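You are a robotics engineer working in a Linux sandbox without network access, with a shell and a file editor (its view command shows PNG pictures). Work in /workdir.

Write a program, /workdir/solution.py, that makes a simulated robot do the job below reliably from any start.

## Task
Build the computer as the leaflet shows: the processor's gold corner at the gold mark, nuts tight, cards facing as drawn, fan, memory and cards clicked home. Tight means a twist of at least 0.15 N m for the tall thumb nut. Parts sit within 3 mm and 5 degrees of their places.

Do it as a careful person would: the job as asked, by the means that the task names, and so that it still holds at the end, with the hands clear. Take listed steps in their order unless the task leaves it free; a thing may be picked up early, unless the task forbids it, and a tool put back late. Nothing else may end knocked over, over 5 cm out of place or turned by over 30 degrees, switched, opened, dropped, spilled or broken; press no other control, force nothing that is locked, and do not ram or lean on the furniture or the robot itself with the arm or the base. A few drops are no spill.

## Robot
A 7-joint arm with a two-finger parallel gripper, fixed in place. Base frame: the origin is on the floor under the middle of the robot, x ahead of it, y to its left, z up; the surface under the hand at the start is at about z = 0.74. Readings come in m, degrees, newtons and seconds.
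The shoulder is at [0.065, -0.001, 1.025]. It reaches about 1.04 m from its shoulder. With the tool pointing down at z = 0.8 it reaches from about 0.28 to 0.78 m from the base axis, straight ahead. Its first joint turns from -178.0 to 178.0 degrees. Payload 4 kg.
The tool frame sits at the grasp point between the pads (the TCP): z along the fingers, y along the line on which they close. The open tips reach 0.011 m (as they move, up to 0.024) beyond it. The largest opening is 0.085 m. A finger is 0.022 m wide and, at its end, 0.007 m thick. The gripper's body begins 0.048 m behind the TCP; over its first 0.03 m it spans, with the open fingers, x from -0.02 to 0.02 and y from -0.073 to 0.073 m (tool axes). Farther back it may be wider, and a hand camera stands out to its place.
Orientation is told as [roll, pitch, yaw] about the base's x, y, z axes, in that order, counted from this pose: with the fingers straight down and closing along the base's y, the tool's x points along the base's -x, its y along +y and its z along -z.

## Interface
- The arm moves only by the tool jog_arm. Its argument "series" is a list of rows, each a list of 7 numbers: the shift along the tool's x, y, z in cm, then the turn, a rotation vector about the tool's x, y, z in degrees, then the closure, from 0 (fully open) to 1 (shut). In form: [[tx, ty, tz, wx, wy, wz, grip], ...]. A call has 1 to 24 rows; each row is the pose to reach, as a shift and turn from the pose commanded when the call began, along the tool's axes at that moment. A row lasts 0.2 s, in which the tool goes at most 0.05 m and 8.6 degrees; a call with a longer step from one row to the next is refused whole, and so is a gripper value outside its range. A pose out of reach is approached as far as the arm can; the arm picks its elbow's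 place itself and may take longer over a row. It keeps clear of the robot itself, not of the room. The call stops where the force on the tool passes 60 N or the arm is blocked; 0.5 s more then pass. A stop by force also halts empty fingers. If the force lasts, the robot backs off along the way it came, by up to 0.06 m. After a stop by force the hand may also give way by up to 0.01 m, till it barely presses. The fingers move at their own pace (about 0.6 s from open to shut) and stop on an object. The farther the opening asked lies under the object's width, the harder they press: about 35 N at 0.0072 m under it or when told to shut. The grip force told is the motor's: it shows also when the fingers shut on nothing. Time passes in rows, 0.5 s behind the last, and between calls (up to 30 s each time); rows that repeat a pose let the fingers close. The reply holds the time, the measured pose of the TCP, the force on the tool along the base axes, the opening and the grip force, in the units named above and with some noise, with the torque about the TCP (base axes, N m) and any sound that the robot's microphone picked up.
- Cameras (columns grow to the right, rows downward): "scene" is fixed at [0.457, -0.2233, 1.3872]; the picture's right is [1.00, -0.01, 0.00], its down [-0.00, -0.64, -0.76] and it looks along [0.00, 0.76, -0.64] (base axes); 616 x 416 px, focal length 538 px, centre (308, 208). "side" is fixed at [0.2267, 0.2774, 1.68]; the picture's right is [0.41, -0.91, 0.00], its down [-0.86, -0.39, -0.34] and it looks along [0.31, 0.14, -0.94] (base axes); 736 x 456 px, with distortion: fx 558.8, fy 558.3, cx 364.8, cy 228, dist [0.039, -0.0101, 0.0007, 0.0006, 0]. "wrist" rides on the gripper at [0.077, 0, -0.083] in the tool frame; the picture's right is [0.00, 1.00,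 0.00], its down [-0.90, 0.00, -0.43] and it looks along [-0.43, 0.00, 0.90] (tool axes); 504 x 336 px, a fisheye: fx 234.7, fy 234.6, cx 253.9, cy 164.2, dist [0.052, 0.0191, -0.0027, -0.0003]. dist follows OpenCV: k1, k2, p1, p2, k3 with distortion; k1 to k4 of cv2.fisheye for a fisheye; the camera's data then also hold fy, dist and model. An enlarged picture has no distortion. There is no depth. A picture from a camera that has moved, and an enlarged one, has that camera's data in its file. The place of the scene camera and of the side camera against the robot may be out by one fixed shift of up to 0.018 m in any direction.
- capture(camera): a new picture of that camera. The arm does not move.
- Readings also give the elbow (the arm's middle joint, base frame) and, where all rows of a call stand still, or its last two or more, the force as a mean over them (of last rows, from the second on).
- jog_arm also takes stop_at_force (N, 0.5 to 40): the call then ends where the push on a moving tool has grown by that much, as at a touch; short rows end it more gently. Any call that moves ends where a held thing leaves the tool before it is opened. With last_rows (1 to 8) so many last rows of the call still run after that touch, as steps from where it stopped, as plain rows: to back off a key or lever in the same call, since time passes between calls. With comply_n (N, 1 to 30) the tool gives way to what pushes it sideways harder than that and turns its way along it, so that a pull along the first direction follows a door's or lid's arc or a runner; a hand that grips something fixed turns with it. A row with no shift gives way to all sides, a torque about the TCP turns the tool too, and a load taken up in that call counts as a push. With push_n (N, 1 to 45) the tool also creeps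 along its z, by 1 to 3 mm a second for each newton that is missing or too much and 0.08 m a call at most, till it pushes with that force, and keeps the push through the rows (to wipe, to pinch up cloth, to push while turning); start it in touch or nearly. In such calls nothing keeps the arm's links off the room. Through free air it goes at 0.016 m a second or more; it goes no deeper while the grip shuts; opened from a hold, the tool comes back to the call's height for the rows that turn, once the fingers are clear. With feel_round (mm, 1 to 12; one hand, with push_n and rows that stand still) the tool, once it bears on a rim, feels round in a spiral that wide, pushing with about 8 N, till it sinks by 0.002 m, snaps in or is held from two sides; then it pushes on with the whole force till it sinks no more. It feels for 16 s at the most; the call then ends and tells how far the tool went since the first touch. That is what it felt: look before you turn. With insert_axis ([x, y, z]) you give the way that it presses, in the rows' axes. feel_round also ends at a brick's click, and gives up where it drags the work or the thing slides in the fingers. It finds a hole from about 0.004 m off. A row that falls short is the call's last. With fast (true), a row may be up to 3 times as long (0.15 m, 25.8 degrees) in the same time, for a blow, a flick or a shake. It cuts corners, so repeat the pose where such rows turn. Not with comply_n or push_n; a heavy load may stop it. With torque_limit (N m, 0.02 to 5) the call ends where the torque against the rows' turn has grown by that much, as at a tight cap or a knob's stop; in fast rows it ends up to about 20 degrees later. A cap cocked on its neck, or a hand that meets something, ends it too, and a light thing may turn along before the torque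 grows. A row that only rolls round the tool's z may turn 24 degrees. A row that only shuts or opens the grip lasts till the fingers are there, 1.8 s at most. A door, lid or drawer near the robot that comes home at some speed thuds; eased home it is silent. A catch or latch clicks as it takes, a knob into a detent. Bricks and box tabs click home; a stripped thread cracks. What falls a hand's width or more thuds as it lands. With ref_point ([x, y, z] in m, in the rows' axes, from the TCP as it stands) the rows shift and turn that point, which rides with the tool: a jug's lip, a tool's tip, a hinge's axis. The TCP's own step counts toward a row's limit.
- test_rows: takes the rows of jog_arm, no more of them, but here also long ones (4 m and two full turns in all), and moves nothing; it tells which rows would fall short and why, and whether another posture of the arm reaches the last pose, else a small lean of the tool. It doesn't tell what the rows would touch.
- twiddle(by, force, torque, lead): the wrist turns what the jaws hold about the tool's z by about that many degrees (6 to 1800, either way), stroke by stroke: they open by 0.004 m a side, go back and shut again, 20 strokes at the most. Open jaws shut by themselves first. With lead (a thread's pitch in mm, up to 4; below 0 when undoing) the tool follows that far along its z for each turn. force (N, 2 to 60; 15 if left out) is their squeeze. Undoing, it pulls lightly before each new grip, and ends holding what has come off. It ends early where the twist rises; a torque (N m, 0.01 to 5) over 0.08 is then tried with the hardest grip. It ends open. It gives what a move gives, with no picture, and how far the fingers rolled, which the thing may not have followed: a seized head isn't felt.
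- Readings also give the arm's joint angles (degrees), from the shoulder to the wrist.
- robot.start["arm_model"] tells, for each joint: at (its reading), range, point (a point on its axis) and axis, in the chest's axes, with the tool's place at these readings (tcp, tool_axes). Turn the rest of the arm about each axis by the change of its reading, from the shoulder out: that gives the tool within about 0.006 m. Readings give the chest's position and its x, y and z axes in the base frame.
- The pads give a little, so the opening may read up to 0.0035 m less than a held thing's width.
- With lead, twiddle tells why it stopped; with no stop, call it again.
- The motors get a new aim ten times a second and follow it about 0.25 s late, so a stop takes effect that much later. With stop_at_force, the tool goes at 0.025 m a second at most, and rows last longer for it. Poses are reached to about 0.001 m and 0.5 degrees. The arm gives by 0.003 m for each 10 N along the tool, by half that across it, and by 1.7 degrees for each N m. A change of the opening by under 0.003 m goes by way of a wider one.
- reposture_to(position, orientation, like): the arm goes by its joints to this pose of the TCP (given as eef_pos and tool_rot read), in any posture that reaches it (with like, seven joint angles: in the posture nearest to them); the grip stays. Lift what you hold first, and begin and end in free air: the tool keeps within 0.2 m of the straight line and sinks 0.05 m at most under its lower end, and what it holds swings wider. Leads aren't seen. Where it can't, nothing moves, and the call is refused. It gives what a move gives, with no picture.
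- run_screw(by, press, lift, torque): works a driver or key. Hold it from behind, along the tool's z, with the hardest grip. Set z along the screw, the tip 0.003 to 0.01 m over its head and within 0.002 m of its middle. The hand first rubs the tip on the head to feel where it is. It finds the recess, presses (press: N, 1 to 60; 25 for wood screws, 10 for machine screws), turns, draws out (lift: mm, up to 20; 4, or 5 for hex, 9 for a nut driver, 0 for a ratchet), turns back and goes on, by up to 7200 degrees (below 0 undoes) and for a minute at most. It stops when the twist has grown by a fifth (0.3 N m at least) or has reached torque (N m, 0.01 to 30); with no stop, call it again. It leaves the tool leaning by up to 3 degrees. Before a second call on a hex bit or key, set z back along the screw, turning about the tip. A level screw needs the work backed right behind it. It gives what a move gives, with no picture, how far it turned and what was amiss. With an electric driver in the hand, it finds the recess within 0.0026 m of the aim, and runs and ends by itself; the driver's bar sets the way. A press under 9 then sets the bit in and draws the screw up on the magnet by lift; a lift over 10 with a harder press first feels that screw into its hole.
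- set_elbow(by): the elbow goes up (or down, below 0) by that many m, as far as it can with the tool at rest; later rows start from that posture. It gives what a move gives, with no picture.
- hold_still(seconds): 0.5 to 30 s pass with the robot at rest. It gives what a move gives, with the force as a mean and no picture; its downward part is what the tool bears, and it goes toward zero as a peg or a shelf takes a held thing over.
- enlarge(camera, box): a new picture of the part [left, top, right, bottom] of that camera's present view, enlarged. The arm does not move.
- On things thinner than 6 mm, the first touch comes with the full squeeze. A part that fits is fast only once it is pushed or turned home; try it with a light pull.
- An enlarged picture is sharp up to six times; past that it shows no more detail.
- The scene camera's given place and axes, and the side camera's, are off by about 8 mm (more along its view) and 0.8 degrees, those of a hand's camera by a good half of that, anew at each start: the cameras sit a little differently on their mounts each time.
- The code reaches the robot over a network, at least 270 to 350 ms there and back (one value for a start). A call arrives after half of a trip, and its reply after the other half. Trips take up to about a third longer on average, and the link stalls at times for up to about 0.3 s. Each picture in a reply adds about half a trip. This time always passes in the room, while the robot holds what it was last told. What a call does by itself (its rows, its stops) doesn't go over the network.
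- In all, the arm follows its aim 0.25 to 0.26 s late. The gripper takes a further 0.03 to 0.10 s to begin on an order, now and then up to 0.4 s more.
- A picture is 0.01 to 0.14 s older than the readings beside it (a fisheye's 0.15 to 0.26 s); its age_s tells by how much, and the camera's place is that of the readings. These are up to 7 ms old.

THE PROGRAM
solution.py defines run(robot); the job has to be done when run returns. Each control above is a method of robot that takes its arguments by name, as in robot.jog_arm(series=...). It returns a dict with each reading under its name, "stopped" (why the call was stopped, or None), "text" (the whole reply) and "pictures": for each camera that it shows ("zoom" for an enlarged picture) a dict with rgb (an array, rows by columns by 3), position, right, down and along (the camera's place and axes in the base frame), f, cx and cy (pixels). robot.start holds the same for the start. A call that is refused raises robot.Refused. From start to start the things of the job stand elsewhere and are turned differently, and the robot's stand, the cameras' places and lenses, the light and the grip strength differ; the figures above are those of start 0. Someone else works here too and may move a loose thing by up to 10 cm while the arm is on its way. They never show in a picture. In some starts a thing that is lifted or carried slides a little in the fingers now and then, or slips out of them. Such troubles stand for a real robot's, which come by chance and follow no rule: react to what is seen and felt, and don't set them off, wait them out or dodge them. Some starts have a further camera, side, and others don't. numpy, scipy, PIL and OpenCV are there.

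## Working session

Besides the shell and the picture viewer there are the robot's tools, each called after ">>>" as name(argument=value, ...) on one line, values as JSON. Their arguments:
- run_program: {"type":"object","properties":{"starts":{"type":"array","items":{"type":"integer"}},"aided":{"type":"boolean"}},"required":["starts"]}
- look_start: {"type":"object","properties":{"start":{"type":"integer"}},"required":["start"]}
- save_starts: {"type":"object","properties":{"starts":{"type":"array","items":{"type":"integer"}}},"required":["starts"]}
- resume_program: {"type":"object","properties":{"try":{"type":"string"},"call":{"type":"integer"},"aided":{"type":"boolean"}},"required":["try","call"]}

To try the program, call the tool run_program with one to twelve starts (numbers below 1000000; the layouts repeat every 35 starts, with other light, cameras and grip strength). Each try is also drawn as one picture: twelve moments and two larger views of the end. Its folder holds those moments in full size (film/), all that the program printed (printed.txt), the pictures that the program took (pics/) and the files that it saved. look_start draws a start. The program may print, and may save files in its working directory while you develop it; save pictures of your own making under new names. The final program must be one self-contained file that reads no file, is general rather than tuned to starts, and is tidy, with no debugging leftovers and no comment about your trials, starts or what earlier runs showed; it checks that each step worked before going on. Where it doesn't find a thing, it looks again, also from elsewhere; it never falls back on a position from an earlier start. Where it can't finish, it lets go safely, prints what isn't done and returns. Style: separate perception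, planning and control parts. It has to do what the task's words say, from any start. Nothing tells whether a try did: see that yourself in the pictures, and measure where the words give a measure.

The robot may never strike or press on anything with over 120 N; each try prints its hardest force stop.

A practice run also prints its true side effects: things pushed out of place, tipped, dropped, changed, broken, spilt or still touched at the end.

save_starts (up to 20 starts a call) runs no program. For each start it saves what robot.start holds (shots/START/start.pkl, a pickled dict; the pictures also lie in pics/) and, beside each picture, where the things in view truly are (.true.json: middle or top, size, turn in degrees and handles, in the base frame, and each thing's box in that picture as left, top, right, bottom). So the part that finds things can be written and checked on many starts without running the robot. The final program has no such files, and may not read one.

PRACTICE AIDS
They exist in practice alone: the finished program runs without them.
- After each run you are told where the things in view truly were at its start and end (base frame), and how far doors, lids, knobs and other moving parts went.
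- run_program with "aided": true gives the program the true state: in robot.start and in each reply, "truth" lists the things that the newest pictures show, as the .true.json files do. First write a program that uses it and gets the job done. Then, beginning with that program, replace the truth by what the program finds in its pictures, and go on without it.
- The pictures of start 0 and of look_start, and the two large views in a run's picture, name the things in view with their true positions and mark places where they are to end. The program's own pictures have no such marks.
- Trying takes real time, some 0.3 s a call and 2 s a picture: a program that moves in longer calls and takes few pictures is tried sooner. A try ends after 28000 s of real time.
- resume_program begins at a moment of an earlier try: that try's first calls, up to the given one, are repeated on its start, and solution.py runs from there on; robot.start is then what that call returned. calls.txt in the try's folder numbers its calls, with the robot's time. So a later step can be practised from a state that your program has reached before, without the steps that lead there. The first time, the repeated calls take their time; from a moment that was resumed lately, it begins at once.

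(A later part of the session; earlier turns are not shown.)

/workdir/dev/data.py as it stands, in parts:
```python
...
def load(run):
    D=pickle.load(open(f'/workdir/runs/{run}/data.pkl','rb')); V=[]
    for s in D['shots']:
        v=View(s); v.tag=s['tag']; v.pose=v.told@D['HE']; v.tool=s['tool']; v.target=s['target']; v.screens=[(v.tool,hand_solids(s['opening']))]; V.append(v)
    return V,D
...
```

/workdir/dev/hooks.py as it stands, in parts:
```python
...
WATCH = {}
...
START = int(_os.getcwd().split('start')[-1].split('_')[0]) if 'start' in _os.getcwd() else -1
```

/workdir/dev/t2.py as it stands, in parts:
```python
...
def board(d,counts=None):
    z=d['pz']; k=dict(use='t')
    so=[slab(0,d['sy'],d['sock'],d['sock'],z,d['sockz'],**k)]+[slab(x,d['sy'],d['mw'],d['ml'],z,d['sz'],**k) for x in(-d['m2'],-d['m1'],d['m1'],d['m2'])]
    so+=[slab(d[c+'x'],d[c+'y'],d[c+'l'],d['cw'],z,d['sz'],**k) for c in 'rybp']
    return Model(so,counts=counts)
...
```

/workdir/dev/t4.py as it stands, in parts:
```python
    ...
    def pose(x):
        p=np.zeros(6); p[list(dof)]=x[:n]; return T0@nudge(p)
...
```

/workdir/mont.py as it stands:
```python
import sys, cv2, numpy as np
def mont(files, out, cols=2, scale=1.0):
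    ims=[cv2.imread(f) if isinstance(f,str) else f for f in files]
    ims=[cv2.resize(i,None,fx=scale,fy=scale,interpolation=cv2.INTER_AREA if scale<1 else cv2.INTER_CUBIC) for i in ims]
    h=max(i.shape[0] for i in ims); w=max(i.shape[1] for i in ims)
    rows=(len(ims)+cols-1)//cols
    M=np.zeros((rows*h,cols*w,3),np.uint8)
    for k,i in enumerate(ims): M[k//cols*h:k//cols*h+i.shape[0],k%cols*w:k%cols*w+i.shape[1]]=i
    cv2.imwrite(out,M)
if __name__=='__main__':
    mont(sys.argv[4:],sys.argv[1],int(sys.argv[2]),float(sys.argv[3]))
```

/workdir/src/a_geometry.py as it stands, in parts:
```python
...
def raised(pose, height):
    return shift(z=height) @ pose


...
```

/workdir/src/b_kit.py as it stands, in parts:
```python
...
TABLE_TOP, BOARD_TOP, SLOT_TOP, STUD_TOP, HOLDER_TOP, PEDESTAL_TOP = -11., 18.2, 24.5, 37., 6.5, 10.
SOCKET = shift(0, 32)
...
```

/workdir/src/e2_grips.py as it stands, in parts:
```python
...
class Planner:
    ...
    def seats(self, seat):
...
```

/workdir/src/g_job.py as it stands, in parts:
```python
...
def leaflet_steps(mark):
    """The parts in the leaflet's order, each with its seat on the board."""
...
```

```bash
cd /workdir && cat src/g_job.py dev/hooks.py build.py
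```

```text
from d2_parts import *
from e2_grips import *
from f_arm import *
#>>

class Scout:
    """Takes the hand's camera round the bench and keeps the bench up to date."""
    TILES = ((200, 45), (190, -115), (-20, -130), (-240, -105), (-240, 50))
    FAR_TILES = ((-390, 70), (-390, -110), (-100, 110), (0, 10), (110, 130), (330, 50), (330, -110))

    def __init__(self, robot, arm):
        self.robot, self.arm, self.eye, self.bench = robot, arm, Eye(robot, arm), None

    def view(self, target, radius, distance, roll, slant=0., aside=0.):
        tool = viewpoint(self.arm.reach, self.eye.mount, target, distance, roll, self.bench.ceiling, slant, aside)
        self.arm.move(tool, opening=WIDEST)
        return self.eye.look(target, radius)

    def views(self, target, radius, distance):
        """Slanted views from three sides."""
        rolls = (-100, 0, 100) if self.arm.joints[6] < 0 else (100, 0, -100)
        return [self.view(target, radius, distance, roll, -15) for roll in rolls]

    def tile_views(self, tiles):
        return [view for x, y in tiles for view in self.views(apply(self.bench.mat, [x, y, 15]), 135, 270)]

    def screened(self, views):
        """The views with everything in them that the bench knows of."""
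        bench = self.bench
        return [view.screened(bench.floors(), -.5).screened(bench.fixtures(), 1).screened(bench.parts, 2.5)
                for view in views]

    def find_board(self, spin):
        """Spots the board from afar, then measures it and the camera's mounting from close by.

        Returns the processor's place on the board, as the gold mark shows it.
        """
        scene = View(self.robot.capture(camera='scene')['pictures']['scene'])
        self.bench = Bench(spot_board(scene, (0, 0, 750), 750, range(-180, 180, 4), 4)[1])
        self.arm.straighten()
        views = [self.view(apply(self.bench.board, [0, 0, SLOT_TOP]), 170, 300, 130 - spin)]
        board = spot_board(views[0], self.bench.board[:3, 3], 70, yaw_of(self.bench.board) + np.arange(-8, 9, 2), 3)[1]
        views += [self.view(apply(board, [0, 0, SLOT_TOP]), 125, distance, roll + spin * np.sign(-roll), *stand)
                  for distance, roll, *stand in ((230, 100, 10, 100), (190, 60, -25, 0), (230, 1, 10, -100),
                                                 (150, -40, 0, 0), (230, -85, -20, 100), (190, -125, 15, -60))]
        board, self.eye.correction = calibrate(views, board)
        self.bench = Bench(board)
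        return inv(board) @ gold_mark(views, board @ raised(SOCKET, BOARD_TOP))

    def track_board(self, views, others=(), start=None):
        """Follows the shifts that pushing gives the board. Returns whether it shows where it should."""
        bench = self.bench
        views = [view.screened([*bench.parts, *others], 1) for view in views]
        board, _, support = adjust(views, BOARD, bench.board if start is None else start, (1, 1, 0, 0, 0, .2), (8, 5, 3, 2))
        note('board', gap(bench.board, board)[[0, 1, 5]], support)  #dev
        if support > .55:
            bench.shift_board(board)
        return support > .55

    def find_board_again(self):
        board = self.bench.board
        views = self.views(apply(board, [0, 0, SLOT_TOP]), 170, 300)
        if not self.track_board(views):
            self.track_board(views, start=spot_board(views[1], board[:3, 3], 120, yaw_of(board) + np.arange(-30, 31), 2)[1])

    def survey(self, wanted):
        """Looks over the mat and around it for the parts."""
        bench = self.bench
        views = self.screened(self.tile_views(self.TILES))
        for kind in sorted(wanted, key=lambda kind: kind is NUT):
            part = sight(views, kind, bench.relief(), BENCH_AREA)
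            note('survey', kind.name, bench.on_mat(part.middle), part.merit, tilt_of(part.pose))  #dev
            if part.merit > POSSIBLE:
                bench.add(part)
                views = [view.screened([part], 3) for view in views]

    def measure(self, guess, again=True):
        """The part that shows from close by about where the guess is, or None."""
        bench, kind = self.bench, guess.kind
        views = self.screened(self.views(guess.middle, kind.shape.radius + 18, 190))
        area = bench.on_mat(guess.middle) + [[-20], [20]]
        part = search(views, kind, np.r_[scatter(kind, bench.relief(), area, 10000), [guess.pose]])
        note('measure', kind.name, part.merit, part.middle - guess.middle, tilt_of(part.pose), part.middle[2] - kind.shape.size[2] / 2 - bench.level)  #dev
        if part.merit < POSSIBLE:
            return None
        if again and norm(part.middle - guess.middle) > 14:
            return self.measure(part, False)
        part = settle(views, part, bench.level)
        if kind is SINK:
            part.pose = along_fins(views, part.pose)
        elif kind is NUT:
            way = np.cross(UP, part.pose[:3, 2]) if tilt_of(part.pose) > 5 else bench.board[:3, 1]
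            part.pose = part.pose @ turn('z', np.degrees(np.arctan2(*(way @ part.pose[:3, 1::-1]))) - 90)
        check(part)  #dev
        return part

    def seek(self, kind, tiles):
        """A part of this kind that the bench doesn't know of, around these places on the mat, or None."""
        views = self.screened(self.tile_views(tiles))
        area = np.clip([np.min(tiles, 0) - 130, np.max(tiles, 0) + 130], *BENCH_AREA)
        for _ in range(3):
            guess = sight(views, kind, self.bench.relief(), area)
            note('seek', kind.name, self.bench.on_mat(guess.middle), guess.merit, tilt_of(guess.pose))  #dev
            if guess.merit < POSSIBLE / 2:
                return None
            if part := self.measure(guess):
                return part
            views = [view.screened([guess], 3) for view in views]
        return None

    def find(self, kind):
        """A loose part of this kind, freshly measured: the one last in hand, or the nearest to the board."""
        bench, part = self.bench, None
        loose = [part for part in bench.parts if part.kind is kind and not part.seated]
        if loose:
            guess = min(loose, key=lambda part: (not part.handled, norm(bench.on_mat(part.middle))))
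            bench.parts.remove(guess)
            part = guess.merit and self.measure(guess) or self.seek(kind, [bench.on_mat(guess.middle)])
        part = part or self.seek(kind, (*self.TILES, (0, 10))) or self.seek(kind, self.FAR_TILES)
        if not part:
            raise Setback(f'the {kind.name} is nowhere to be seen')
        part.handled = True
        bench.add(part)
        return part

    def confirm(self, part):
        """Checks by sight that the part is in its seat; if it isn't, it counts as loose again."""
        bench, kind = self.bench, part.kind
        views = self.views(part.middle, kind.shape.radius + 30, 190)
        self.track_board(views)
        bench.parts.remove(part)
        jitter = RANDOM.normal(size=(2000, 6)) * [1, 1, 1, 2, 2, 2] * RANDOM.random((2000, 1)) * 3
        views = self.screened(views)
        seen = search(views, kind, part.pose @ about(kind.shape.middle, nudge(jitter)))
        if kind is SINK:
            seen.pose = along_fins(views, seen.pose)
        off, angle = kind.misfit(part.pose, seen.pose)
        note('confirm', kind.name, off, angle, seen.merit)  #dev
        fastened = kind is NUT or SEATINGS[kind].push
        shows, placed = seen.merit > POSSIBLE, norm(off) < (3 if fastened else 1.6) and angle < (6 if fastened else 3)
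        if shows and placed or fastened and seen.merit < SURE:
            bench.parts.append(part)
            return
        bench.parts.append(replace(seen if shows else part, seated=False, handled=True))
        raise Setback(f'the {kind.name} does not show in its place')


class Hand:
    """Takes, carries and fits parts."""
    TAPS = [(0, 0), *((r * np.cos(a), r * np.sin(a)) for r, count in ((1.4, 6), (2.7, 11))
                      for a in np.arange(count) * 4 * np.pi / count * (1 if count % 2 else .5))]
    PUSHES = [(0, 0), (2.5, 0), (-2.5, 0), (0, 2), (0, -2), (5, 0), (-5, 0)]
    TWIST, PITCH = .25, .8

    def __init__(self, arm, scout):
        self.arm, self.scout, self.bench = arm, scout, scout.bench
        self.load, self.width = None, 0.  # the transfer under way, and the opening at which it is held

    @property
    def carried(self):
        return self.arm.pose @ self.load.held

    def lift(self, height):
        """Rises straight up to this height of the tool, gently at first."""
        arm = self.arm
        rise = height - arm.aim[2, 3]
        if rise > 1:
            arm.move(raised(arm.aim, min(20, rise)), step=4, stop_at_force=12)
        if rise > 21:
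            arm.move(arm.reach.drawn_in(raised(arm.aim, height - arm.aim[2, 3])), step=20)

    def clear_height(self, tool):
        """The height at which the empty hand, turned like this, is over everything."""
        return tool[2, 3] + self.bench.ceiling - lowest(tool, self.arm.opening)

    def rise(self):
        self.lift(self.clear_height(self.arm.aim))

    def carrying_height(self, tool):
        """The height at which hand and load pass over everything on the way to the pose."""
        arm, load, relief = self.arm, self.load, self.bench.relief()
        way = np.array([arm.aim, *arm.reach.line(arm.aim, tool, arm.joints[6], 10)[0]])
        cloud = np.r_[hand_shape(round(arm.opening)).skin, apply(load.held, load.part.shape.skin)]
        room = np.minimum(relief.room(way, cloud, 12) - 15, apply(way, cloud)[..., 2].min(1) - self.bench.level - 50)
        return (way[:, 2, 3] - room).max()

    def travel(self, tool, opening=None):
        """Comes down to the pose from above. A load is carried low."""
        arm = self.arm
        height = self.carrying_height(tool) if self.load else max(map(self.clear_height, (arm.aim, tool)))
        self.lift(height if self.load else self.clear_height(arm.aim))
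        arm.move(arm.reach.drawn_in(raised(tool, max(0., height - tool[2, 3]))), opening=opening, step=25 if self.load else 40)
        return arm.follow([arm.reach.leaned(tool)], step=5, stop_at_force=6)

    def take(self, transfer):
        arm, part, pinch = self.arm, transfer.part, transfer.pinch
        tool = part.pose @ inv(transfer.held)
        way_up = unit(UP - tool[2, 1] * tool[:3, 1])
        top = apply(part.pose, part.shape.corners)[:, 2].max()
        if self.travel(shift(*(way_up * (top + 10 - lowest(tool, pinch.width)))) @ tool, pinch.opening):
            raise Setback(f'the hand met something over the {part.kind.name}')
        view = self.scout.eye.look(part.middle, part.shape.radius + 12)
        view = view.screened([*self.bench.fixtures(), *(other for other in self.bench.parts if other is not part)], 1)
        seen, _, support = adjust([view], part.shape, part.pose, 1.5 * abs(1 - abs(part.pose[2, [0, 1, 2, 0, 1, 2]])) * [1, 1, 1, 0, 0, 0])
        note('hover', gap(part.pose, seen)[:3], support, polish([view], part.kind, part.pose, np.zeros(6)).merit)  #dev
        if support < .35 or norm(gap(part.pose, seen)[:3]) > 2.5:
            raise Setback(f'the {part.kind.name} has moved')
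        arm.follow([tool], step=2, stop_at_force=5)
        off = gap(tool, arm.pose)
        if abs(off[:3]).max() > 2.5:
            raise Setback(f'the fingers met something beside the {part.kind.name}')
        arm.grip(0)
        note('grip', off, gap(tool, arm.pose), arm.opening, arm.reply['gripper_force'], arm.force)  #dev
        if abs(arm.opening - pinch.width) > 3:
            arm.grip(pinch.opening)
            raise Setback(f'the fingers did not close on the {part.kind.name}')
        transfer.held = inv(nudge(gap(tool, arm.pose) * [1, 0, 1, 0, 1, 0])) @ transfer.held
        self.load, self.width = transfer, arm.opening
        self.bench.parts.remove(part)

    def holds(self):
        return self.load is not None and self.arm.opening > self.width - max(2.5, self.width / 3)

    def tool_at(self, height, aside=(0, 0)):
        """The tool's pose that has the load this high over its goal, and this far aside."""
        load = self.load
        pose = raised(load.goal.pose @ shift(*np.r_[aside, 0] @ (turn('z', -yaw_of(load.goal.pose)) @ load.goal.pose)[:3, :3]), height)
        return self.arm.reach.leaned(pose @ inv(load.held), apply(pose, load.part.kind.foot))

    def height(self):
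        """How far over its goal the load is, if it hasn't slid in the fingers."""
        middle = self.load.part.shape.middle
        return (apply(self.carried, middle) - apply(self.load.goal.pose, middle))[2]

    def bring(self):
        """Carries the load over its goal, and checks there where the board is."""
        arm, load, bench = self.arm, self.load, self.bench
        if self.travel(self.tool_at(load.goal.fit.hover + 4)):
            arm.move(raised(arm.aim, 6), step=2)
        if not self.holds():
            raise Setback(f'the {load.part.kind.name} is no longer in the fingers')
        if load.goal.is_seat:
            seat = inv(bench.board) @ load.goal.pose
            view = self.scout.eye.look(apply(load.goal.pose, load.part.kind.foot), 90)
            self.scout.track_board([view], [Thing(load.part.shape, self.carried)])
            load.goal.pose = bench.board @ seat

    def tap(self, aside, start):
        """Lowers the load from the start's height till it rests on something; returns how high that is."""
        arm = self.arm
        if start is not None:
            arm.follow([self.tool_at(start, aside)], step=1, stop_at_force=6)
        arm.follow([self.tool_at(-5, aside)], step=.5, stop_at_force=3.5)
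        note('tap', np.array(aside), gap(self.load.goal.pose, self.carried), arm.force)  #dev
        return self.height()

    def comes_up(self, height):
        """Tries to lift the load by this much with a light pull; returns whether it came."""
        stuck = self.arm.follow([raised(self.arm.aim, height)], step=1, stop_at_force=7)
        if stuck:
            self.arm.ease()
        return not stuck

    def put(self):
        """Brings the load into its goal by feel: it taps around till it drops in, or pushes till it clicks."""
        arm, load, fit = self.arm, self.load, self.load.goal.fit
        off, angle = load.part.kind.misfit(load.goal.pose, self.carried)
        in_place = (fit.push or load.part.kind is NUT) and norm(off[:2]) < 1.5 and off[2] < 6.5 and angle < 4
        if not in_place:
            self.bring()
        arm.sounds, heights = '', {}
        start = None if in_place else max(fit.hover - 1.5, self.height() - 5.5)
        for aside in self.PUSHES if fit.push else self.TAPS:
            if heights and max(heights.values()) - min(heights.values()) > fit.rim:
                aside = min(heights, key=heights.get)
            heights[aside] = height = self.tap(aside, start)
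            if fit.push:
                arm.press(fit.push)
            if height < max(fit.caught, max(heights.values()) - fit.rim) or 'snap' in arm.sounds:
                return
            start = max(fit.hover - 2, max(heights.values()) + 3)
            if not self.comes_up(start - self.height()) and fit.push:
                return
        raise Setback(f'the {load.part.kind.name} does not go into its place')

    def tighten(self):
        """Runs the nut that the fingers hold down its stud until it is tight."""
        arm, seat = self.arm, self.load.goal.pose
        self.let_go(False)
        for _ in range(6):
            stopped = arm.command('twiddle', by=1080, force=15, torque=self.TWIST, lead=self.PITCH)
            note('twiddle', (arm.pose[:3, 3] - seat[:3, 3]), tilt_of(arm.pose), arm.reply['fingers rolled'], stopped)  #dev
            twist = re.search(r'([\d.]+) N m', stopped or '')
            if stopped and ('torque asked for' in stopped or twist and float(twist[1]) >= .18):
                return
            if stopped:
                break
            arm.move(arm.reach.leaned(arm.reach.facing(np.r_[seat[:2, 3], arm.pose[2, 3]], arm.joints[6])), step=2)
        raise Setback('the nut does not come tight')

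    def let_go(self, open_fingers=True):
        """Leaves the load where it is."""
        load = self.load
        self.bench.parts.append(replace(load.part, pose=self.carried, merit=load.part.merit * self.holds()))
        self.load = None
        if open_fingers:
            self.arm.grip(load.release)

    def deliver(self, transfer):
        """Takes the part to its goal, fastens it there if that is its seat, and withdraws. Returns the part."""
        self.take(transfer)
        practice(self)  #dev
        self.put()
        if transfer.goal.is_seat and transfer.part.kind is NUT:
            self.tighten()
        else:
            self.let_go()
        part = self.bench.parts[-1]
        part.pose, part.seated = transfer.goal.pose, transfer.goal.is_seat
        self.rise()
        return part

    def withdraw(self):
        """Gets the hand empty and clear after a setback. What it holds goes back to where it came from."""
        arm, load = self.arm, self.load
        arm.ease()
        if self.holds() and norm(gap(load.part.pose, self.carried)[:3]) > 4:
            load.goal = Place(load.part.pose, IN_HOLDER if self.bench.on_stand(load.part) else IN_THE_OPEN)
            with suppress(Setback):
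                self.put()
            with suppress(Setback):
                arm.follow([raised(arm.aim, -60)], step=1, stop_at_force=3)
        if self.load:
            self.let_go(self.holds())
        arm.follow([arm.reach.drawn_in(raised(arm.aim, max(0, self.clear_height(arm.aim) - arm.aim[2, 3])))], step=4)
        arm.straighten()


# ----------------------------------------------------------------- the job

def card_seats(kind, colour):
    return [(kind, shift(x, y, SLOT_TOP - 5) @ turn('z', 90 * (width > length)) @ shift(*-kind.foot))
            for x, y, length, width in SLOTS[colour][0]]


def leaflet_steps(mark):
    """The parts in the leaflet's order, each with its seat on the board."""
    memory = sorted(card_seats(MEMORY, 'white'), key=lambda step: (step[1][0, 3] > 0, abs(step[1][0, 3])))
    return [(PROCESSOR, raised(mark, 26.5 - BOARD_TOP)), (SINK, raised(SOCKET, 29.5)),
            *((NUT, raised(STUDS[k], 72.2)) for k in (0, 2, 1, 3)), (FAN, raised(SOCKET, 68.5)), *memory,
            *card_seats(RED, 'red'), *card_seats(BLUE, 'blue'),
            *card_seats(YELLOW, 'yellow'), *card_seats(PURPLE, 'purple')]


def free_spots(scout, planner):
    """A few empty places on the mat where the planner's part would be handy."""
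    bench, radius = scout.bench, planner.part.shape.radius + 5
    places = lattice((-260, -170, 0), (-120, 95, 0), 15)
    places = np.r_[places, lattice((-120, -160, 0), (100, -130, 0), 15)]
    places = places[(planner.relief.at(places, int(radius)) == 0) & (MAT.solids[0].distance(places - [0, 0, 100]) < 100)]
    room = sum(planner.relief.at(places, margin) <= 0 for margin in (30, 45, 60, 75))
    places = apply(bench.mat, places)
    places = places[np.argsort(abs(norm((places - planner.reach.shoulder)[:, :2], axis=1) - 500) / 60 - room)]
    views, spots = scout.tile_views([bench.on_mat(places[0])]) if len(places) else [], []
    for place in places:
        if all(norm(place - spot) > 40 for spot in spots) and looks_empty(views, place, radius):
            spots.append(place)
    note('spots', [bench.on_mat(s) for s in spots[:3]])  #dev
    return spots[:3]


def advance(scout, hand, kind, seat, variety):
    """Brings a part of this kind one move nearer to the seat. Returns whether it is now in it."""
    bench = scout.bench
    planner = Planner(hand.arm.reach, bench, scout.find(kind), variety)
    transfer = (planner.first_move(planner.stages(bench.board @ seat, []))
                or planner.first_move(planner.stages(bench.board @ seat, free_spots(scout, planner))))
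    if not transfer:
        raise Setback(f'there is no way to take the {kind.name}')
    note('plan', PINCHES[kind].index(transfer.pinch), 'lean', 180 - tilt_of(transfer.part.pose @ inv(transfer.held)), 180 - tilt_of(transfer.goal.pose @ inv(transfer.held)), 'to', bench.on_mat(transfer.goal.pose[:3, 3]), tilt_of(transfer.goal.pose), 'area', transfer.pinch.grasp(inv(transfer.held)[None])[0])  #dev
    part = hand.deliver(transfer)
    if part.seated:
        scout.confirm(part)
    return part.seated


def install(scout, hand, kind, seat):
    """Fits one part, trying again after setbacks. Returns whether it is done."""
    setbacks = 0
    for _ in range(14):
        try:
            if advance(scout, hand, kind, seat, 10. * setbacks):
                return True
        except Setback as setback:
            print(f'Setback with the {kind.name}: {setback}.')
            note('SETBACK', setback)  #dev
            setbacks += 1
            with suppress(Setback):
                hand.withdraw()
                if setbacks % 2 == 0:
                    scout.find_board_again()
            if setbacks == 7:
                break
    return False


def run(robot):
    robot = watch(robot)  #dev
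    arm = Arm(robot)
    scout = Scout(robot, arm)
    WATCH.update(scout=scout, arm=arm)  #dev
    for spin in (0, 20, 40):
        try:
            steps = leaflet_steps(scout.find_board(spin))
            scout.survey([kind for kind, _ in steps])
            break
        except Setback as setback:
            print(f'Setback while looking round: {setback}.')
    else:
        print('Nothing is done: the board could not be made out.')
        return
    hand = Hand(arm, scout)
    WATCH.update(hand=hand)  #dev
    steps = choose(steps)  #dev
    for done, (kind, seat) in enumerate(steps):
        note('==', kind.name)  #dev
        if not install(scout, hand, kind, seat):
            if WATCH.get('go on'): note('FAILED', kind.name); continue  #dev
            print('Not done:', ', '.join(kind.name for kind, _ in steps[done:]))
            return
    WATCH['save']()  #dev
    print('The computer is built.')

# ---- development hooks
import pickle as _pk, time as _tm, os as _os, random as _rnd
WATCH = {}
_LOG = open('log.txt', 'w', buffering=1)
np.set_printoptions(precision=1, suppress=True, linewidth=250)
def _fmt(x):
    if isinstance(x, (float, np.floating)): return f'{x:.2f}'
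    if isinstance(x, str): return x.replace('\n', '; ')[:300]
    return str(x)
def note(*a):
    print(f"[{WATCH.get('n', 0)} {WATCH.get('t', 0):.0f}s]", *map(_fmt, a), file=_LOG)
def check(part):
    T = [t for t in WATCH.get('truth') or () if part.kind.name in t['name']]
    if T:
        t = min(T, key=lambda t: norm(1000 * np.array(t['centre']) - part.middle))
        note('  true off', part.middle - 1000 * np.array(t['centre']), 'tilt', tilt_of(part.pose), t['tilt'])
def practice(hand): pass
def choose(steps): return steps
def watch(robot):
    _os.makedirs('shots', exist_ok=True)
    class W:
        start, Refused = robot.start, robot.Refused
        def __getattr__(s, k):
            def call(**kw):
                r = getattr(robot, k)(**kw); WATCH['n'] = WATCH.get('n', 0) + 1; WATCH['t'] = r.get('time_s', WATCH.get('t', 0))
                if r.get('heard'): note('  heard', r['heard'])
                if r.get('stopped') and 'as much as was asked' not in r['stopped'] and k != 'twiddle': note('  stopped', k, r['stopped'])
                if k == 'enlarge' and 'scout' in WATCH:
                    h, sc = WATCH.get('hand'), WATCH['scout']; L = h and h.load; b = sc.bench; WATCH['truth'] = r.get('truth')
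                    _pk.dump(dict(pic=r['pictures']['zoom'], HE=sc.eye.correction, mount=sc.eye.mount, opening=WATCH['arm'].opening, board=b.board, mat=b.mat, truth=r.get('truth'),
                                  load=L and (L.part.kind.name, L.held, L.pinch.width), parts=[(p.kind.name, p.pose, p.seated, p.merit) for p in b.parts],
                                  stands=[(p.kind.name, p.pose) for p in b.stands]), open(f"shots/{WATCH['n']}.pkl", 'wb'))
                    if L and r.get('truth'):
                        T = WATCH['arm'].pose; m = apply(T @ L.held, L.part.kind.shape.middle)
                        t = min(r['truth'], key=lambda t: norm(1000 * np.array(t['centre']) - m))
                        note('  in hand', t['name'][:6], T[:3, :3].T @ (1000 * np.array(t['centre']) - m), 'tilt', t['tilt'], tilt_of(T @ L.held))
                return r
            return call
    WATCH['save'] = lambda: print('time', WATCH['t'], 'calls', WATCH['n'], 'cpu', round(_tm.process_time()))
    return W()
START = int(_os.getcwd().split('start')[-1].split('_')[0]) if 'start' in _os.getcwd() else -1
import glob,sys
dev='dev' in sys.argv; out=''
for f in sorted(glob.glob('/workdir/src/*.py')):
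    s=open(f).read(); out+=('\n' if out else '')+s.split('#>>\n')[-1]
if dev: out+=''.join(open(f).read() for f in ['/workdir/dev/hooks.py',*sys.argv[2:]])
else: out=''.join(l for l in out.splitlines(True) if not l.rstrip().endswith('#dev'))
open('/workdir/solution.py','w').write(out); compile(out,'solution.py','exec'); print(len(out.splitlines()),'lines')
```

```bash
cd /workdir && ls dev exp && cat dev/t34.py dev/sh.py dev/drops.py
```

```text
dev:
__pycache__
arm.py
ba.py
cal0.npy
data.py
dims.py
drops.py
ex.py
fits.pkl
geo.py
he0.npy
hooks.py
inhand.pkl
lay.py
m0.py
parts.py
poses.npy
sh.py
show.py
sink0.npy
src_019
src_023
src_025
t1.py
t10.py
t11.py
t12.py
t13.py
t14.py
t15.py
t16.py
t17.py
t18.py
t19.py
t2.py
t20.py
t21.py
t22.py
t23.py
t3.py
t30.py
t31.py
t32.py
t33.py
t34.py
t4.py
t5.py
t6.py
t7.py
t8.py
t9.py

exp:
flat.py
jam.py
scan.py
shallow.py
from t30 import *
import json
def bench_for(run,S):
    b=Bench(S['board']); first=shot(run,[n for n in ids(run) if n>28][0]).S
    for k,P,s,h in first['parts']:
        if k in KINDS and KINDS[k].stand and tilt_of(P)<5: b.stands.append(Part(KINDS[k],P))
    b.parts=[Part(KINDS[k],P,seated=s) for k,P,s,h in S['parts'] if k in KINDS]
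    return b
def reach_for(run):
    s=int(run.split('start')[1]); return Reach(pickle.load(open(f'/workdir/shots/{s%35}/start.pkl','rb')))
def fit(i):
    run,k,ns,c=D[i]; vs=[shot(run,n) for n in ns]; B,floors,fix,parts=known(run,vs[0])
    vs=[v.screened(floors,-.5).screened([Thing(SOCKETS,B),*fix],1).screened(parts,2.5) for v in vs[1::2]]
    xy=apply(inv(B),c)[:2]; return search(vs,k,scatter(k,Relief(B,floors+fix+parts),(xy-15,xy+15),10000)).pose
def one(i):
    run,k,ns,c=D[i]; b=bench_for(run,shot(run,ns[0]).S); P=POSES[i]; t0=time.time()
    if k is NUT:
        way=np.cross(UP,P[:3,2]) if tilt_of(P)>5 else b.board[:3,1]; P=P@turn('z',np.degrees(np.arctan2(*(way@P[:3,1::-1])))-90)
    part=Part(k,P); b.parts.append(part); R=reach_for(run)
    seats=[s for kk,s in leaflet_steps(raised(SOCKET,BOARD_TOP)) if kk is k and not any(p.seated and norm(p.pose[:3,3]-(b.board@s)[:3,3])<5 for p in b.parts)]
    txt=f'{i} {k.name[:4]} t{tilt_of(P):.0f}'
    for step in range(4):
        pl=Planner(R,b,part); spots=[apply(b.mat,[x,y,0]) for x,y in ((-190,-130),(-200,-70),(-170,60))]
        tr=pl.first_move(pl.stages(b.board@seats[0],[])) or pl.first_move(pl.stages(b.board@seats[0],spots))
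        if not tr: txt+=' NONE'; break
        txt+=f" | p{PINCHES[k].index(tr.pinch)} {180-tilt_of(part.pose@inv(tr.held)):.0f}>{180-tilt_of(tr.goal.pose@inv(tr.held)):.0f} a{tr.pinch.grasp(inv(tr.held)[None])[0]:.0f} "+('seat' if tr.goal.is_seat else '%.0f,%.0f t%.0f'%(*b.on_mat(tr.goal.pose[:3,3]),tilt_of(tr.goal.pose)))
        if tr.goal.is_seat: break
        part.pose=tr.goal.pose
    return txt+f' {time.time()-t0:.1f}s'
if not os.path.exists('/workdir/dev/poses.npy'):
    with Pool(2) as P: np.save('/workdir/dev/poses.npy',P.map(fit,range(len(D))))
POSES=np.load('/workdir/dev/poses.npy')
if __name__=='__main__':
    with Pool(2) as P:
        for r in P.imap(one,[int(a) for a in sys.argv[1:]] or range(len(D))): print(r)
import sys,time,pickle,glob,re,os; sys.path[:0]=['/workdir','/workdir/src','/workdir/dev']
os.environ['OMP_NUM_THREADS']=os.environ['OPENBLAS_NUM_THREADS']='1'
from g_job import *
import lay
cv2.setNumThreads(1)
from mont import mont
np.set_printoptions(precision=1,suppress=True,linewidth=200)
KINDS={k.name:k for k in (PROCESSOR,SINK,NUT,FAN,MEMORY,BLUE,RED,PURPLE,YELLOW)}
def shot(run,n):
    S=pickle.load(open(f'/workdir/runs/{run}/shots/{n}.pkl','rb')); v=View(S['pic']); v.pose=v.told@S['HE']; v.tool=v.told@inv(S['mount']); v.S=S; v.n=n
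    return v.screened([Thing(Shape(hand_shape(round(S['opening'])).solids[:-1]), v.tool)], .7)
def ids(run): return sorted(int(os.path.basename(f)[:-4]) for f in glob.glob(f'/workdir/runs/{run}/shots/*.pkl'))
def draw(v,shape=None,T=None,sc=1.,col=(0,255,255),im=None):
    if im is None: im=cv2.resize(v.rgb[...,::-1],None,fx=sc,fy=sc,interpolation=cv2.INTER_AREA if sc<1 else cv2.INTER_CUBIC)
    if shape is not None:
      for u in v.edges(shape,T)[1]:
        u=(u+.5)*sc-.5; cv2.circle(im,(int(u[0]*16),int(u[1]*16)),6,col,-1,cv2.LINE_AA,4)
    return im
import d1_board,d2_parts,e2_grips,g_job,f_arm
def _note(*a): print(*a)
for _m in (d1_board,d2_parts,e2_grips,g_job,f_arm): _m.note=_note
from sh import *
def drops(pattern='025_*'):
    out=[]
    for f in sorted(glob.glob(f'/workdir/runs/{pattern}/log.txt')):
        run=f.split('/')[-2]
        for m in re.finditer(r'\] DROP (.*?) \| ([\d ]+) \| (\S+) (\S+) (\S+) \|',open(f).read()):
            out.append((run,KINDS[m[1]],[int(x) for x in m[2].split()],np.array([float(x) for x in m.groups()[2:]])))
    return out
def truth_of(v,c): return min(v.S['truth'],key=lambda t:np.linalg.norm(1000*np.array(t['centre'])-c))
if __name__=='__main__':
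    D=drops(); D.sort(key=lambda d:d[1].name); ims=[]
    for run,k,ns,c in D:
        v=shot(run,ns[3]); t=truth_of(v,c); im=cv2.resize(v.rgb[...,::-1],(220,220),interpolation=cv2.INTER_AREA)
        cv2.putText(im,f"{len(ims)} t{t['tilt']} z{c[2]-751:.0f}",(3,14),0,.5,(0,0,255),2); ims.append(im)
    mont(ims[:35],'/workdir/v/a.png',7,1); mont(ims[35:],'/workdir/v/b.png',7,1); print(len(D))
```

```bash
cd /workdir && python - <<'E'
s=open('dev/t34.py').read()
s=s.replace("for p in b.parts)]\n    txt","for p in b.parts)] or [s for kk,s in leaflet_steps(raised(SOCKET,BOARD_TOP)) if kk is k]\n    if len(seats)==sum(kk is k for kk,s in leaflet_steps(np.eye(4))): b.parts=[p for p in b.parts if not (p.seated and p.kind is k and norm(p.pose[:3,3]-(b.board@seats[0])[:3,3])<5)]\n    txt")
open('dev/t34.py','w').write(s)
E
cd dev && timeout 550 python t34.py $(seq 14 56) 2>&1 | tail -50
```

```text
14 heat t0 | p1 0>0 a338 seat 0.2s
15 memo t62 | p1 17>45 a32 145,65 t0 | p0 0>0 a338 seat 2.3s
16 memo t72 | p1 57>15 a68 182,65 t0 | p0 0>0 a338 seat 1.9s
17 memo t71 | p1 41>30 a49 182,65 t0 | p0 0>0 a338 seat 2.0s
18 memo t68 | p1 33>35 a79 146,66 t0 | p0 0>0 a338 seat 2.6s
19 memo t63 NONE 0.1s
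20 memo t68 NONE 0.1s
21 memo t90 NONE 0.1s
22 memo t85 NONE 2.2s
23 memo t68 | p1 13>55 a100 145,65 t0 | p0 0>0 a338 seat 2.6s
24 memo t69 | p1 39>30 a100 219,65 t0 | p0 0>0 a338 seat 2.2s
25 memo t64 | p1 19>45 a80 144,65 t0 | p0 0>0 a338 seat 2.5s
26 memo t90 | p1 55>35 a18 182,65 t0 | p0 0>0 a338 seat 2.2s
27 memo t71 | p1 51>20 a82 144,65 t0 | p0 0>0 a338 seat 1.7s
28 memo t69 | p1 29>40 a35 256,65 t0 | p0 5>5 a332 seat 1.8s
29 memo t66 | p1 31>35 a56 145,66 t0 | p0 0>0 a338 seat 2.9s
30 memo t34 | p1 4>30 a125 182,65 t0 | p0 0>0 a338 seat 0.7s
31 proc t1 | p0 1>0 a65 seat 0.2s
32 proc t1 | p1 1>0 a65 seat 0.1s
33 proc t1 | p1 1>0 a65 seat 0.1s
34 proc t0 | p1 0>0 a65 seat 0.1s
35 purp t90 | p1 13>0 a40 -170,42 t90 | p1 55>35 a12 146,66 t0 | p0 0>0 a336 seat 4.0s
36 purp t109 NONE 4.2s
37 purp t108 | p1 13>5 a48 -177,-143 t90 | p1 35>55 a12 145,65 t0 | p0 0>0 a336 seat 5.5s
38 purp t90 | p1 35>55 a12 256,65 t0 | p0 5>5 a342 seat 1.7s
39 red  t114 | p1 63>25 a56 217,-23 t90 | p0 55>35 a460 seat 1.1s
40 red  t82 NONE 4.7s
41 red  t79 NONE 1.4s
42 red  t81 NONE 8.3s
43 red  t93 | p1 47>30 a54 146,39 t90 | p0 60>30 a502 seat 0.9s
44 thum t180 NONE 7.4s
45 thum t85 | p0 15>70 a84 -170,60 t0 | p0 0>0 a85 seat 0.4s
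46 thum t80 | p0 40>40 a87 -190,-130 t0 | p0 0>0 a85 seat 0.9s
47 thum t110 NONE 0.2s
48 thum t0 | p3 0>0 a85 seat 0.1s
49 thum t101 | p0 36>65 a87 -170,60 t0 | p0 0>0 a85 seat 0.5s
50 thum t0 | p3 0>0 a85 seat 0.2s
51 thum t82 NONE 1.5s
52 thum t0 | p3 0>0 a85 seat 0.2s
53 thum t0 | p3 0>0 a85 seat 0.2s
54 thum t0 | p3 0>0 a85 seat 0.1s
55 yell t101 | p2 28>35 a52 171,-22 t90 | p0 55>35 a386 seat 1.7s
56 yell t105 | p1 45>60 a36 178,-23 t0 | p0 0>0 a364 seat 2.0s
```

```bash
cd /workdir && ls shots/0 shots/0/pics; python -c "
import json;d=json.load(open('shots/3/pics/000_scene.true.json'));print(json.dumps(d)[:1500])"; cat dev/lay.py | head -30
```

```text
shots/0:
pics
start.pkl

shots/0/pics:
000_scene.json
000_scene.png
000_scene.true.json
000_side.json
000_side.png
000_side.true.json
000_wrist.json
000_wrist.png
000_wrist.true.json
{"time_s": 0.0, "things": [{"name": "main board", "centre": [0.419, 0.395, 0.769], "size": [0.215, 0.19, 0.037], "yaw": -46.0, "tilt": 0, "foot_top_z": [0.751, 0.788], "box": [282, 180, 408, 287]}, {"name": "processor", "centre": [0.26, 0.344, 0.764], "size": [0.038, 0.038, 0.006], "yaw": -42.0, "tilt": 0, "foot_top_z": [0.761, 0.767], "box": [260, 234, 284, 255]}, {"name": "heat sink", "centre": [0.183, 0.443, 0.766], "size": [0.086, 0.086, 0.031], "yaw": -49.0, "tilt": 0, "foot_top_z": [0.751, 0.782], "box": [218, 188, 269, 231]}, {"name": "tall thumb nut", "centre": [0.097, 0.608, 0.749], "size": [0.022, 0.022, 0.043], "yaw": 35.0, "tilt": 80, "foot_top_z": [0.733, 0.766], "box": [209, 149, 227, 160]}, {"name": "tall thumb nut", "centre": [0.253, 0.515, 0.772], "size": [0.022, 0.022, 0.043], "yaw": -61.0, "tilt": 0, "foot_top_z": [0.751, 0.794], "box": [271, 171, 280, 188]}, {"name": "tall thumb nut", "centre": [0.238, 0.598, 0.772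], "size": [0.022, 0.022, 0.043], "yaw": -125.0, "tilt": 0, "foot_top_z": [0.751, 0.794], "box": [268, 144, 277, 161]}, {"name": "tall thumb nut", "centre": [0.299, 0.583, 0.772], "size": [0.022, 0.022, 0.043], "yaw": -35.0, "tilt": 0, "foot_top_z": [0.751, 0.794], "box": [293, 150, 302, 167]}, {"name": "orange fan", "centre": [0.32, 0.277, 0.758], "size": [0.05, 0.05, 0.015], "yaw": -41.0, "tilt": 0, "foot_top_z": [0.751, 0.766], "box": [281, 259, 313, 289]}, {"name": "memory module", "centre": [0.567, 0.337, 0.767], "size": [0.006, 0.068, 0.031
import json,glob,numpy as np
def things(i):
    T={}
    for f in sorted(glob.glob(f'/workdir/shots/{i}/pics/*.true.json')):
        for t in json.load(open(f))['things']: T[(t['name'],tuple(t['centre']))]=t
    return list(T.values())
if __name__=='__main__':
  for i in range(35):
    T=things(i); b=[t for t in T if t['name']=='main board'][0]; c=np.array(b['centre'][:2]); a=np.radians(b['yaw']); R=np.array([[np.cos(a),-np.sin(a)],[np.sin(a),np.cos(a)]])
    r=lambda t: int(1000*np.hypot(t['centre'][0]-.062,t['centre'][1]))
    loc=lambda t: tuple((1000*R.T@(np.array(t['centre'][:2])-c)).round().astype(int).tolist())
    s=[t for t in T if t['name']=='heat sink']
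    print(i,r(b),'sink',[(r(t),loc(t),t['tilt'],t['foot_top_z'][0]) for t in s],'nuts',[(r(t),*loc(t))+((t['tilt'],) if t['tilt'] else ()) for t in T if 'nut' in t['name']],'mem',max(r(t) for t in T if 'mem' in t['name']),'min',min(r(t) for t in T))
```

```bash
cd /workdir && mkdir -p exp/old && mv exp/*.py exp/old/ && cat > exp/smoke.py <<'E'

WATCH['go on'] = True
def choose(steps):
    return [steps[i] for i in {0: (0, 1, 2), 1: (7, 8, 11), 2: (12, 13, 14), 3: (0, 1, 6)}[START % 4]]
E
python build.py dev exp/smoke.py
```

```text
1749 lines
```

>>> run_program(starts=[0,1,2,3], aided=true)

```text
start 0: the program ran to its end; ended at 1851 s after 772 calls; force stops 0; side effects: none; picture: runs/026_start0/film.png
truly, at the start (base frame, m): main board middle [0.517, 0.429, 0.769], turned -45.0 degrees; processor middle [0.358, 0.377, 0.764], turned -41.0 degrees; heat sink middle [0.378, 0.702, 0.765], turned -157.0 degrees; tall thumb nut middle [0.376, 0.566, 0.772], turned 18.0 degrees; tall thumb nut middle [0.362, 0.522, 0.772], turned -45.0 degrees; tall thumb nut middle [0.446, 0.644, 0.772], turned 76.0 degrees; tall thumb nut middle [0.43, 0.576, 0.772], turned 142.0 degrees; orange fan middle [0.419, 0.311, 0.758], turned -40.0 degrees; memory module middle [0.666, 0.371, 0.767], turned -45.0 degrees; memory module middle [0.692, 0.345, 0.767], turned -45.0 degrees; memory module middle [0.718, 0.319, 0.767], turned -45.0 degrees; memory module middle [0.744, 0.293, 0.767], turned -45.0 degrees; red graphics card middle [0.635, 0.269, 0.78], turned -45.0 degrees; blue flash drive middle [0.566, 0.167, 0.773], turned -45.0 degrees; yellow sound card middle [0.586, 0.234, 0.774], turned -45.0 degrees; purple radio card middle [0.504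, 0.226, 0.77], turned -45.0 degrees
truly, at the end (base frame, m): main board middle [0.504, 0.432, 0.769], turned -46.0 degrees; processor middle [0.526, 0.454, 0.774], turned -46.0 degrees; heat sink middle [0.527, 0.455, 0.793], turned 134.0 degrees; tall thumb nut middle [0.376, 0.566, 0.772], turned 18.0 degrees; tall thumb nut middle [0.362, 0.522, 0.772], turned -43.0 degrees; tall thumb nut middle [0.446, 0.644, 0.772], turned 76.0 degrees; tall thumb nut middle [0.476, 0.455, 0.802], turned 116.0 degrees; orange fan middle [0.419, 0.311, 0.758], turned -40.0 degrees; memory module middle [0.666, 0.372, 0.767], turned -45.0 degrees; memory module middle [0.692, 0.345, 0.767], turned -45.0 degrees; memory module middle [0.718, 0.319, 0.767], turned -45.0 degrees; memory module middle [0.744, 0.293, 0.767], turned -45.0 degrees; red graphics card middle [0.635, 0.27, 0.78], turned -45.0 degrees; blue flash drive middle [0.566, 0.167, 0.773], turned -45.0 degrees; yellow sound card middle [0.586, 0.234, 0.774], turned -45.0 degrees; purple radio card middle [0.504, 0.226, 0.77], turned -45.0 degrees
Setback with the processor: the processor does not show in its place.
Setback with the processor: the fingers did not close on the processor.
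Setback with the processor: the fingers did not close on the processor.
Setback with the processor: the fingers did not close on the processor.
Setback with the processor: the processor does not show in its place.
Setback with the processor: the fingers did not close on the processor.
Setback with the processor: the part slipped out of the fingers.
Setback with the thumb nut: the arm stopped on its way (stopped in row 5: the force on the tool changed by as much as was asked).
Setback with the thumb nut: the thumb nut does not go into its place.
Setback with the thumb nut: the thumb nut does not go into its place.
Setback with the thumb nut: the thumb nut does not go into its place.
Setback with the thumb nut: the thumb nut does not go into its place.
Setback with the thumb nut: the thumb nut does not go into its place.
Setback with the thumb nut: the thumb nut does not go into its place.
time 1850.5 calls 772 cpu 124
The computer is built.

start 1: the program did not end by itself; ended at 276 s after 118 calls; force stops 0; side effects: none; picture: runs/026_start1/film.png
truly, at the start (base frame, m): main board middle [0.484, 0.336, 0.769], turned -45.0 degrees; processor middle [0.325, 0.283, 0.764], turned -41.0 degrees; heat sink middle [0.2, 0.497, 0.762], turned 115.0 degrees; tall thumb nut middle [0.332, 0.48, 0.772], turned 150.0 degrees; tall thumb nut middle [0.351, 0.399, 0.772], turned -146.0 degrees; tall thumb nut middle [0.406, 0.535, 0.772], turned 57.0 degrees; tall thumb nut middle [0.4, 0.45, 0.772], turned 13.0 degrees; orange fan middle [0.387, 0.217, 0.758], turned -40.0 degrees; memory module middle [0.633, 0.279, 0.767], turned -45.0 degrees; memory module middle [0.659, 0.253, 0.767], turned -45.0 degrees; memory module middle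 [0.685, 0.227, 0.767], turned -45.0 degrees; memory module middle [0.711, 0.201, 0.767], turned -45.0 degrees; red graphics card middle [0.603, 0.177, 0.78], turned -45.0 degrees; blue flash drive middle [0.534, 0.074, 0.773], turned -45.0 degrees; yellow sound card middle [0.554, 0.141, 0.774], turned -45.0 degrees; purple radio card middle [0.472, 0.133, 0.77], turned -45.0 degrees
truly, at the end (base frame, m): main board middle [0.484, 0.336, 0.769], turned -45.0 degrees; processor middle [0.325, 0.283, 0.764], turned -41.0 degrees; heat sink middle [0.2, 0.497, 0.762], turned 115.0 degrees; tall thumb nut middle [0.332, 0.48, 0.772], turned 150.0 degrees; tall thumb nut middle [0.351, 0.399, 0.772], turned -146.0 degrees; tall thumb nut middle [0.406, 0.535, 0.772], turned 57.0 degrees; tall thumb nut middle [0.4, 0.45, 0.772], turned 13.0 degrees; orange fan middle [0.387, 0.217, 0.758], turned -40.0 degrees; memory module middle [0.633, 0.279, 0.767], turned -45.0 degrees; memory module middle [0.659, 0.253, 0.767], turned -45.0 degrees; memory module middle [0.685, 0.227, 0.767], turned -45.0 degrees; memory module middle [0.711, 0.201, 0.767], turned -45.0 degrees; red graphics card middle [0.603, 0.177, 0.78], turned -45.0 degrees; blue flash drive middle [0.534, 0.074, 0.773], turned -45.0 degrees; yellow sound card middle [0.554, 0.141, 0.774], turned -45.0 degrees; purple radio card middle [0.472, 0.133, 0.77], turned -45.0 degrees

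start 2: the program did not end by itself; ended at 98 s after 48 calls; force stops 0; side effects: none; picture: runs/026_start2/film.png
truly, at the start (base frame, m): main board middle [0.484, 0.407, 0.769], turned -45.0 degrees; processor middle [0.325, 0.354, 0.764], turned -41.0 degrees; heat sink middle [0.262, 0.658, 0.761], turned -95.0 degrees; tall thumb nut middle [0.286, 0.541, 0.772], turned -45.0 degrees; tall thumb nut middle [0.329, 0.499, 0.772], turned -45.0 degrees; tall thumb nut middle [0.372, 0.595, 0.772], turned 160.0 degrees; tall thumb nut middle [0.393, 0.518, 0.772], turned -58.0 degrees; orange fan middle [0.387, 0.288, 0.758], turned -40.0 degrees; memory module middle [0.633, 0.35, 0.767], turned -45.0 degrees; memory module middle [0.659, 0.324, 0.767], turned -45.0 degrees; memory module middle [0.685, 0.298, 0.767], turned -45.0 degrees; memory module middle [0.711, 0.272, 0.767], turned -45.0 degrees; red graphics card middle [0.603, 0.248, 0.78], turned -45.0 degrees; blue flash drive middle [0.534, 0.145, 0.773], turned -45.0 degrees; yellow sound card middle [0.554, 0.212, 0.774], turned -45.0 degrees; purple radio card middle [0.472, 0.204, 0.77], turned -45.0 degrees
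truly, at the end (base frame, m): main board middle [0.484, 0.407, 0.769], turned -45.0 degrees; processor middle [0.325, 0.354, 0.764], turned -41.0 degrees; heat sink middle [0.262, 0.658, 0.761], turned -95.0 degrees; tall thumb nut middle [0.286, 0.541, 0.772], turned -45.0 degrees; tall thumb nut middle [0.329, 0.499, 0.772], turned -45.0 degrees; tall thumb nut middle [0.372, 0.595, 0.772], turned 160.0 degrees; tall thumb nut middle [0.393, 0.518, 0.772], turned -58.0 degrees; orange fan middle [0.387, 0.288, 0.758], turned -40.0 degrees; memory module middle [0.633, 0.35, 0.767], turned -45.0 degrees; memory module middle [0.659, 0.324, 0.767], turned -45.0 degrees; memory module middle [0.685, 0.298, 0.767], turned -45.0 degrees; memory module middle [0.711, 0.272, 0.767], turned -45.0 degrees; red graphics card middle [0.603, 0.248, 0.78], turned -45.0 degrees; blue flash drive middle [0.534, 0.145, 0.773], turned -45.0 degrees; yellow sound card middle [0.554, 0.212, 0.774], turned -45.0 degrees; purple radio card middle [0.472, 0.204, 0.77], turned -45.0 degrees

start 3: the program ran to its end; ended at 683 s after 310 calls; force stops 0; side effects: none; picture: runs/026_start3/film.png
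truly, at the start (base frame, m): main board middle [0.419, 0.395, 0.769], turned -46.0 degrees; processor middle [0.26, 0.344, 0.764], turned -42.0 degrees; heat sink middle [0.183, 0.443, 0.766], turned -49.0 degrees; tall thumb nut middle [0.097, 0.608, 0.749], turned 35.0 degrees; tall thumb nut middle [0.253, 0.515, 0.772], turned -61.0 degrees; tall thumb nut middle [0.238, 0.598, 0.772], turned -125.0 degrees; tall thumb nut middle [0.299, 0.583, 0.772], turned -35.0 degrees; orange fan middle [0.32, 0.277, 0.758], turned -41.0 degrees; memory module middle [0.567, 0.337, 0.767], turned -46.0 degrees; memory module middle [0.593, 0.311, 0.767], turned -46.0 degrees; memory module middle [0.619, 0.284, 0.767], turned -46.0 degrees; memory module middle [0.645, 0.258, 0.767], turned -46.0 degrees; red graphics card middle [0.536, 0.235, 0.78], turned -46.0 degrees; blue flash drive middle [0.466, 0.133, 0.773], turned -46.0 degrees; yellow sound card middle [0.487, 0.2, 0.774], turned -46.0 degrees; purple radio card middle [0.405, 0.192, 0.77], turned -46.0 degrees
truly, at the end (base frame, m): main board middle [0.419, 0.395, 0.769], turned -46.0 degrees; processor middle [0.442, 0.418, 0.774], turned -45.0 degrees; heat sink middle [0.441, 0.417, 0.793], turned -45.0 degrees; tall thumb nut middle [0.097, 0.608, 0.749], turned 35.0 degrees; tall thumb nut middle [0.253, 0.515, 0.772], turned -61.0 degrees; tall thumb nut middle [0.238, 0.598, 0.772], turned -125.0 degrees; tall thumb nut middle [0.299, 0.583, 0.772], turned -35.0 degrees; orange fan middle [0.441, 0.417, 0.812], turned -46.0 degrees; memory module middle [0.567, 0.337, 0.767], turned -46.0 degrees; memory module middle [0.593, 0.311, 0.767], turned -46.0 degrees; memory module middle [0.619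, 0.284, 0.767], turned -46.0 degrees; memory module middle [0.645, 0.258, 0.767], turned -46.0 degrees; red graphics card middle [0.536, 0.235, 0.78], turned -46.0 degrees; blue flash drive middle [0.466, 0.133, 0.773], turned -46.0 degrees; yellow sound card middle [0.487, 0.2, 0.774], turned -46.0 degrees; purple radio card middle [0.405, 0.192, 0.77], turned -46.0 degrees
Setback with the processor: the processor does not show in its place.
Setback with the processor: the fingers did not close on the processor.
Setback with the processor: the processor does not show in its place.
Setback with the processor: the fingers did not close on the processor.
Setback with the processor: the processor does not show in its place.
Setback with the processor: the processor does not show in its place.
Setback with the processor: the processor does not show in its place.
time 682.3 calls 310 cpu 111
The computer is built.
```

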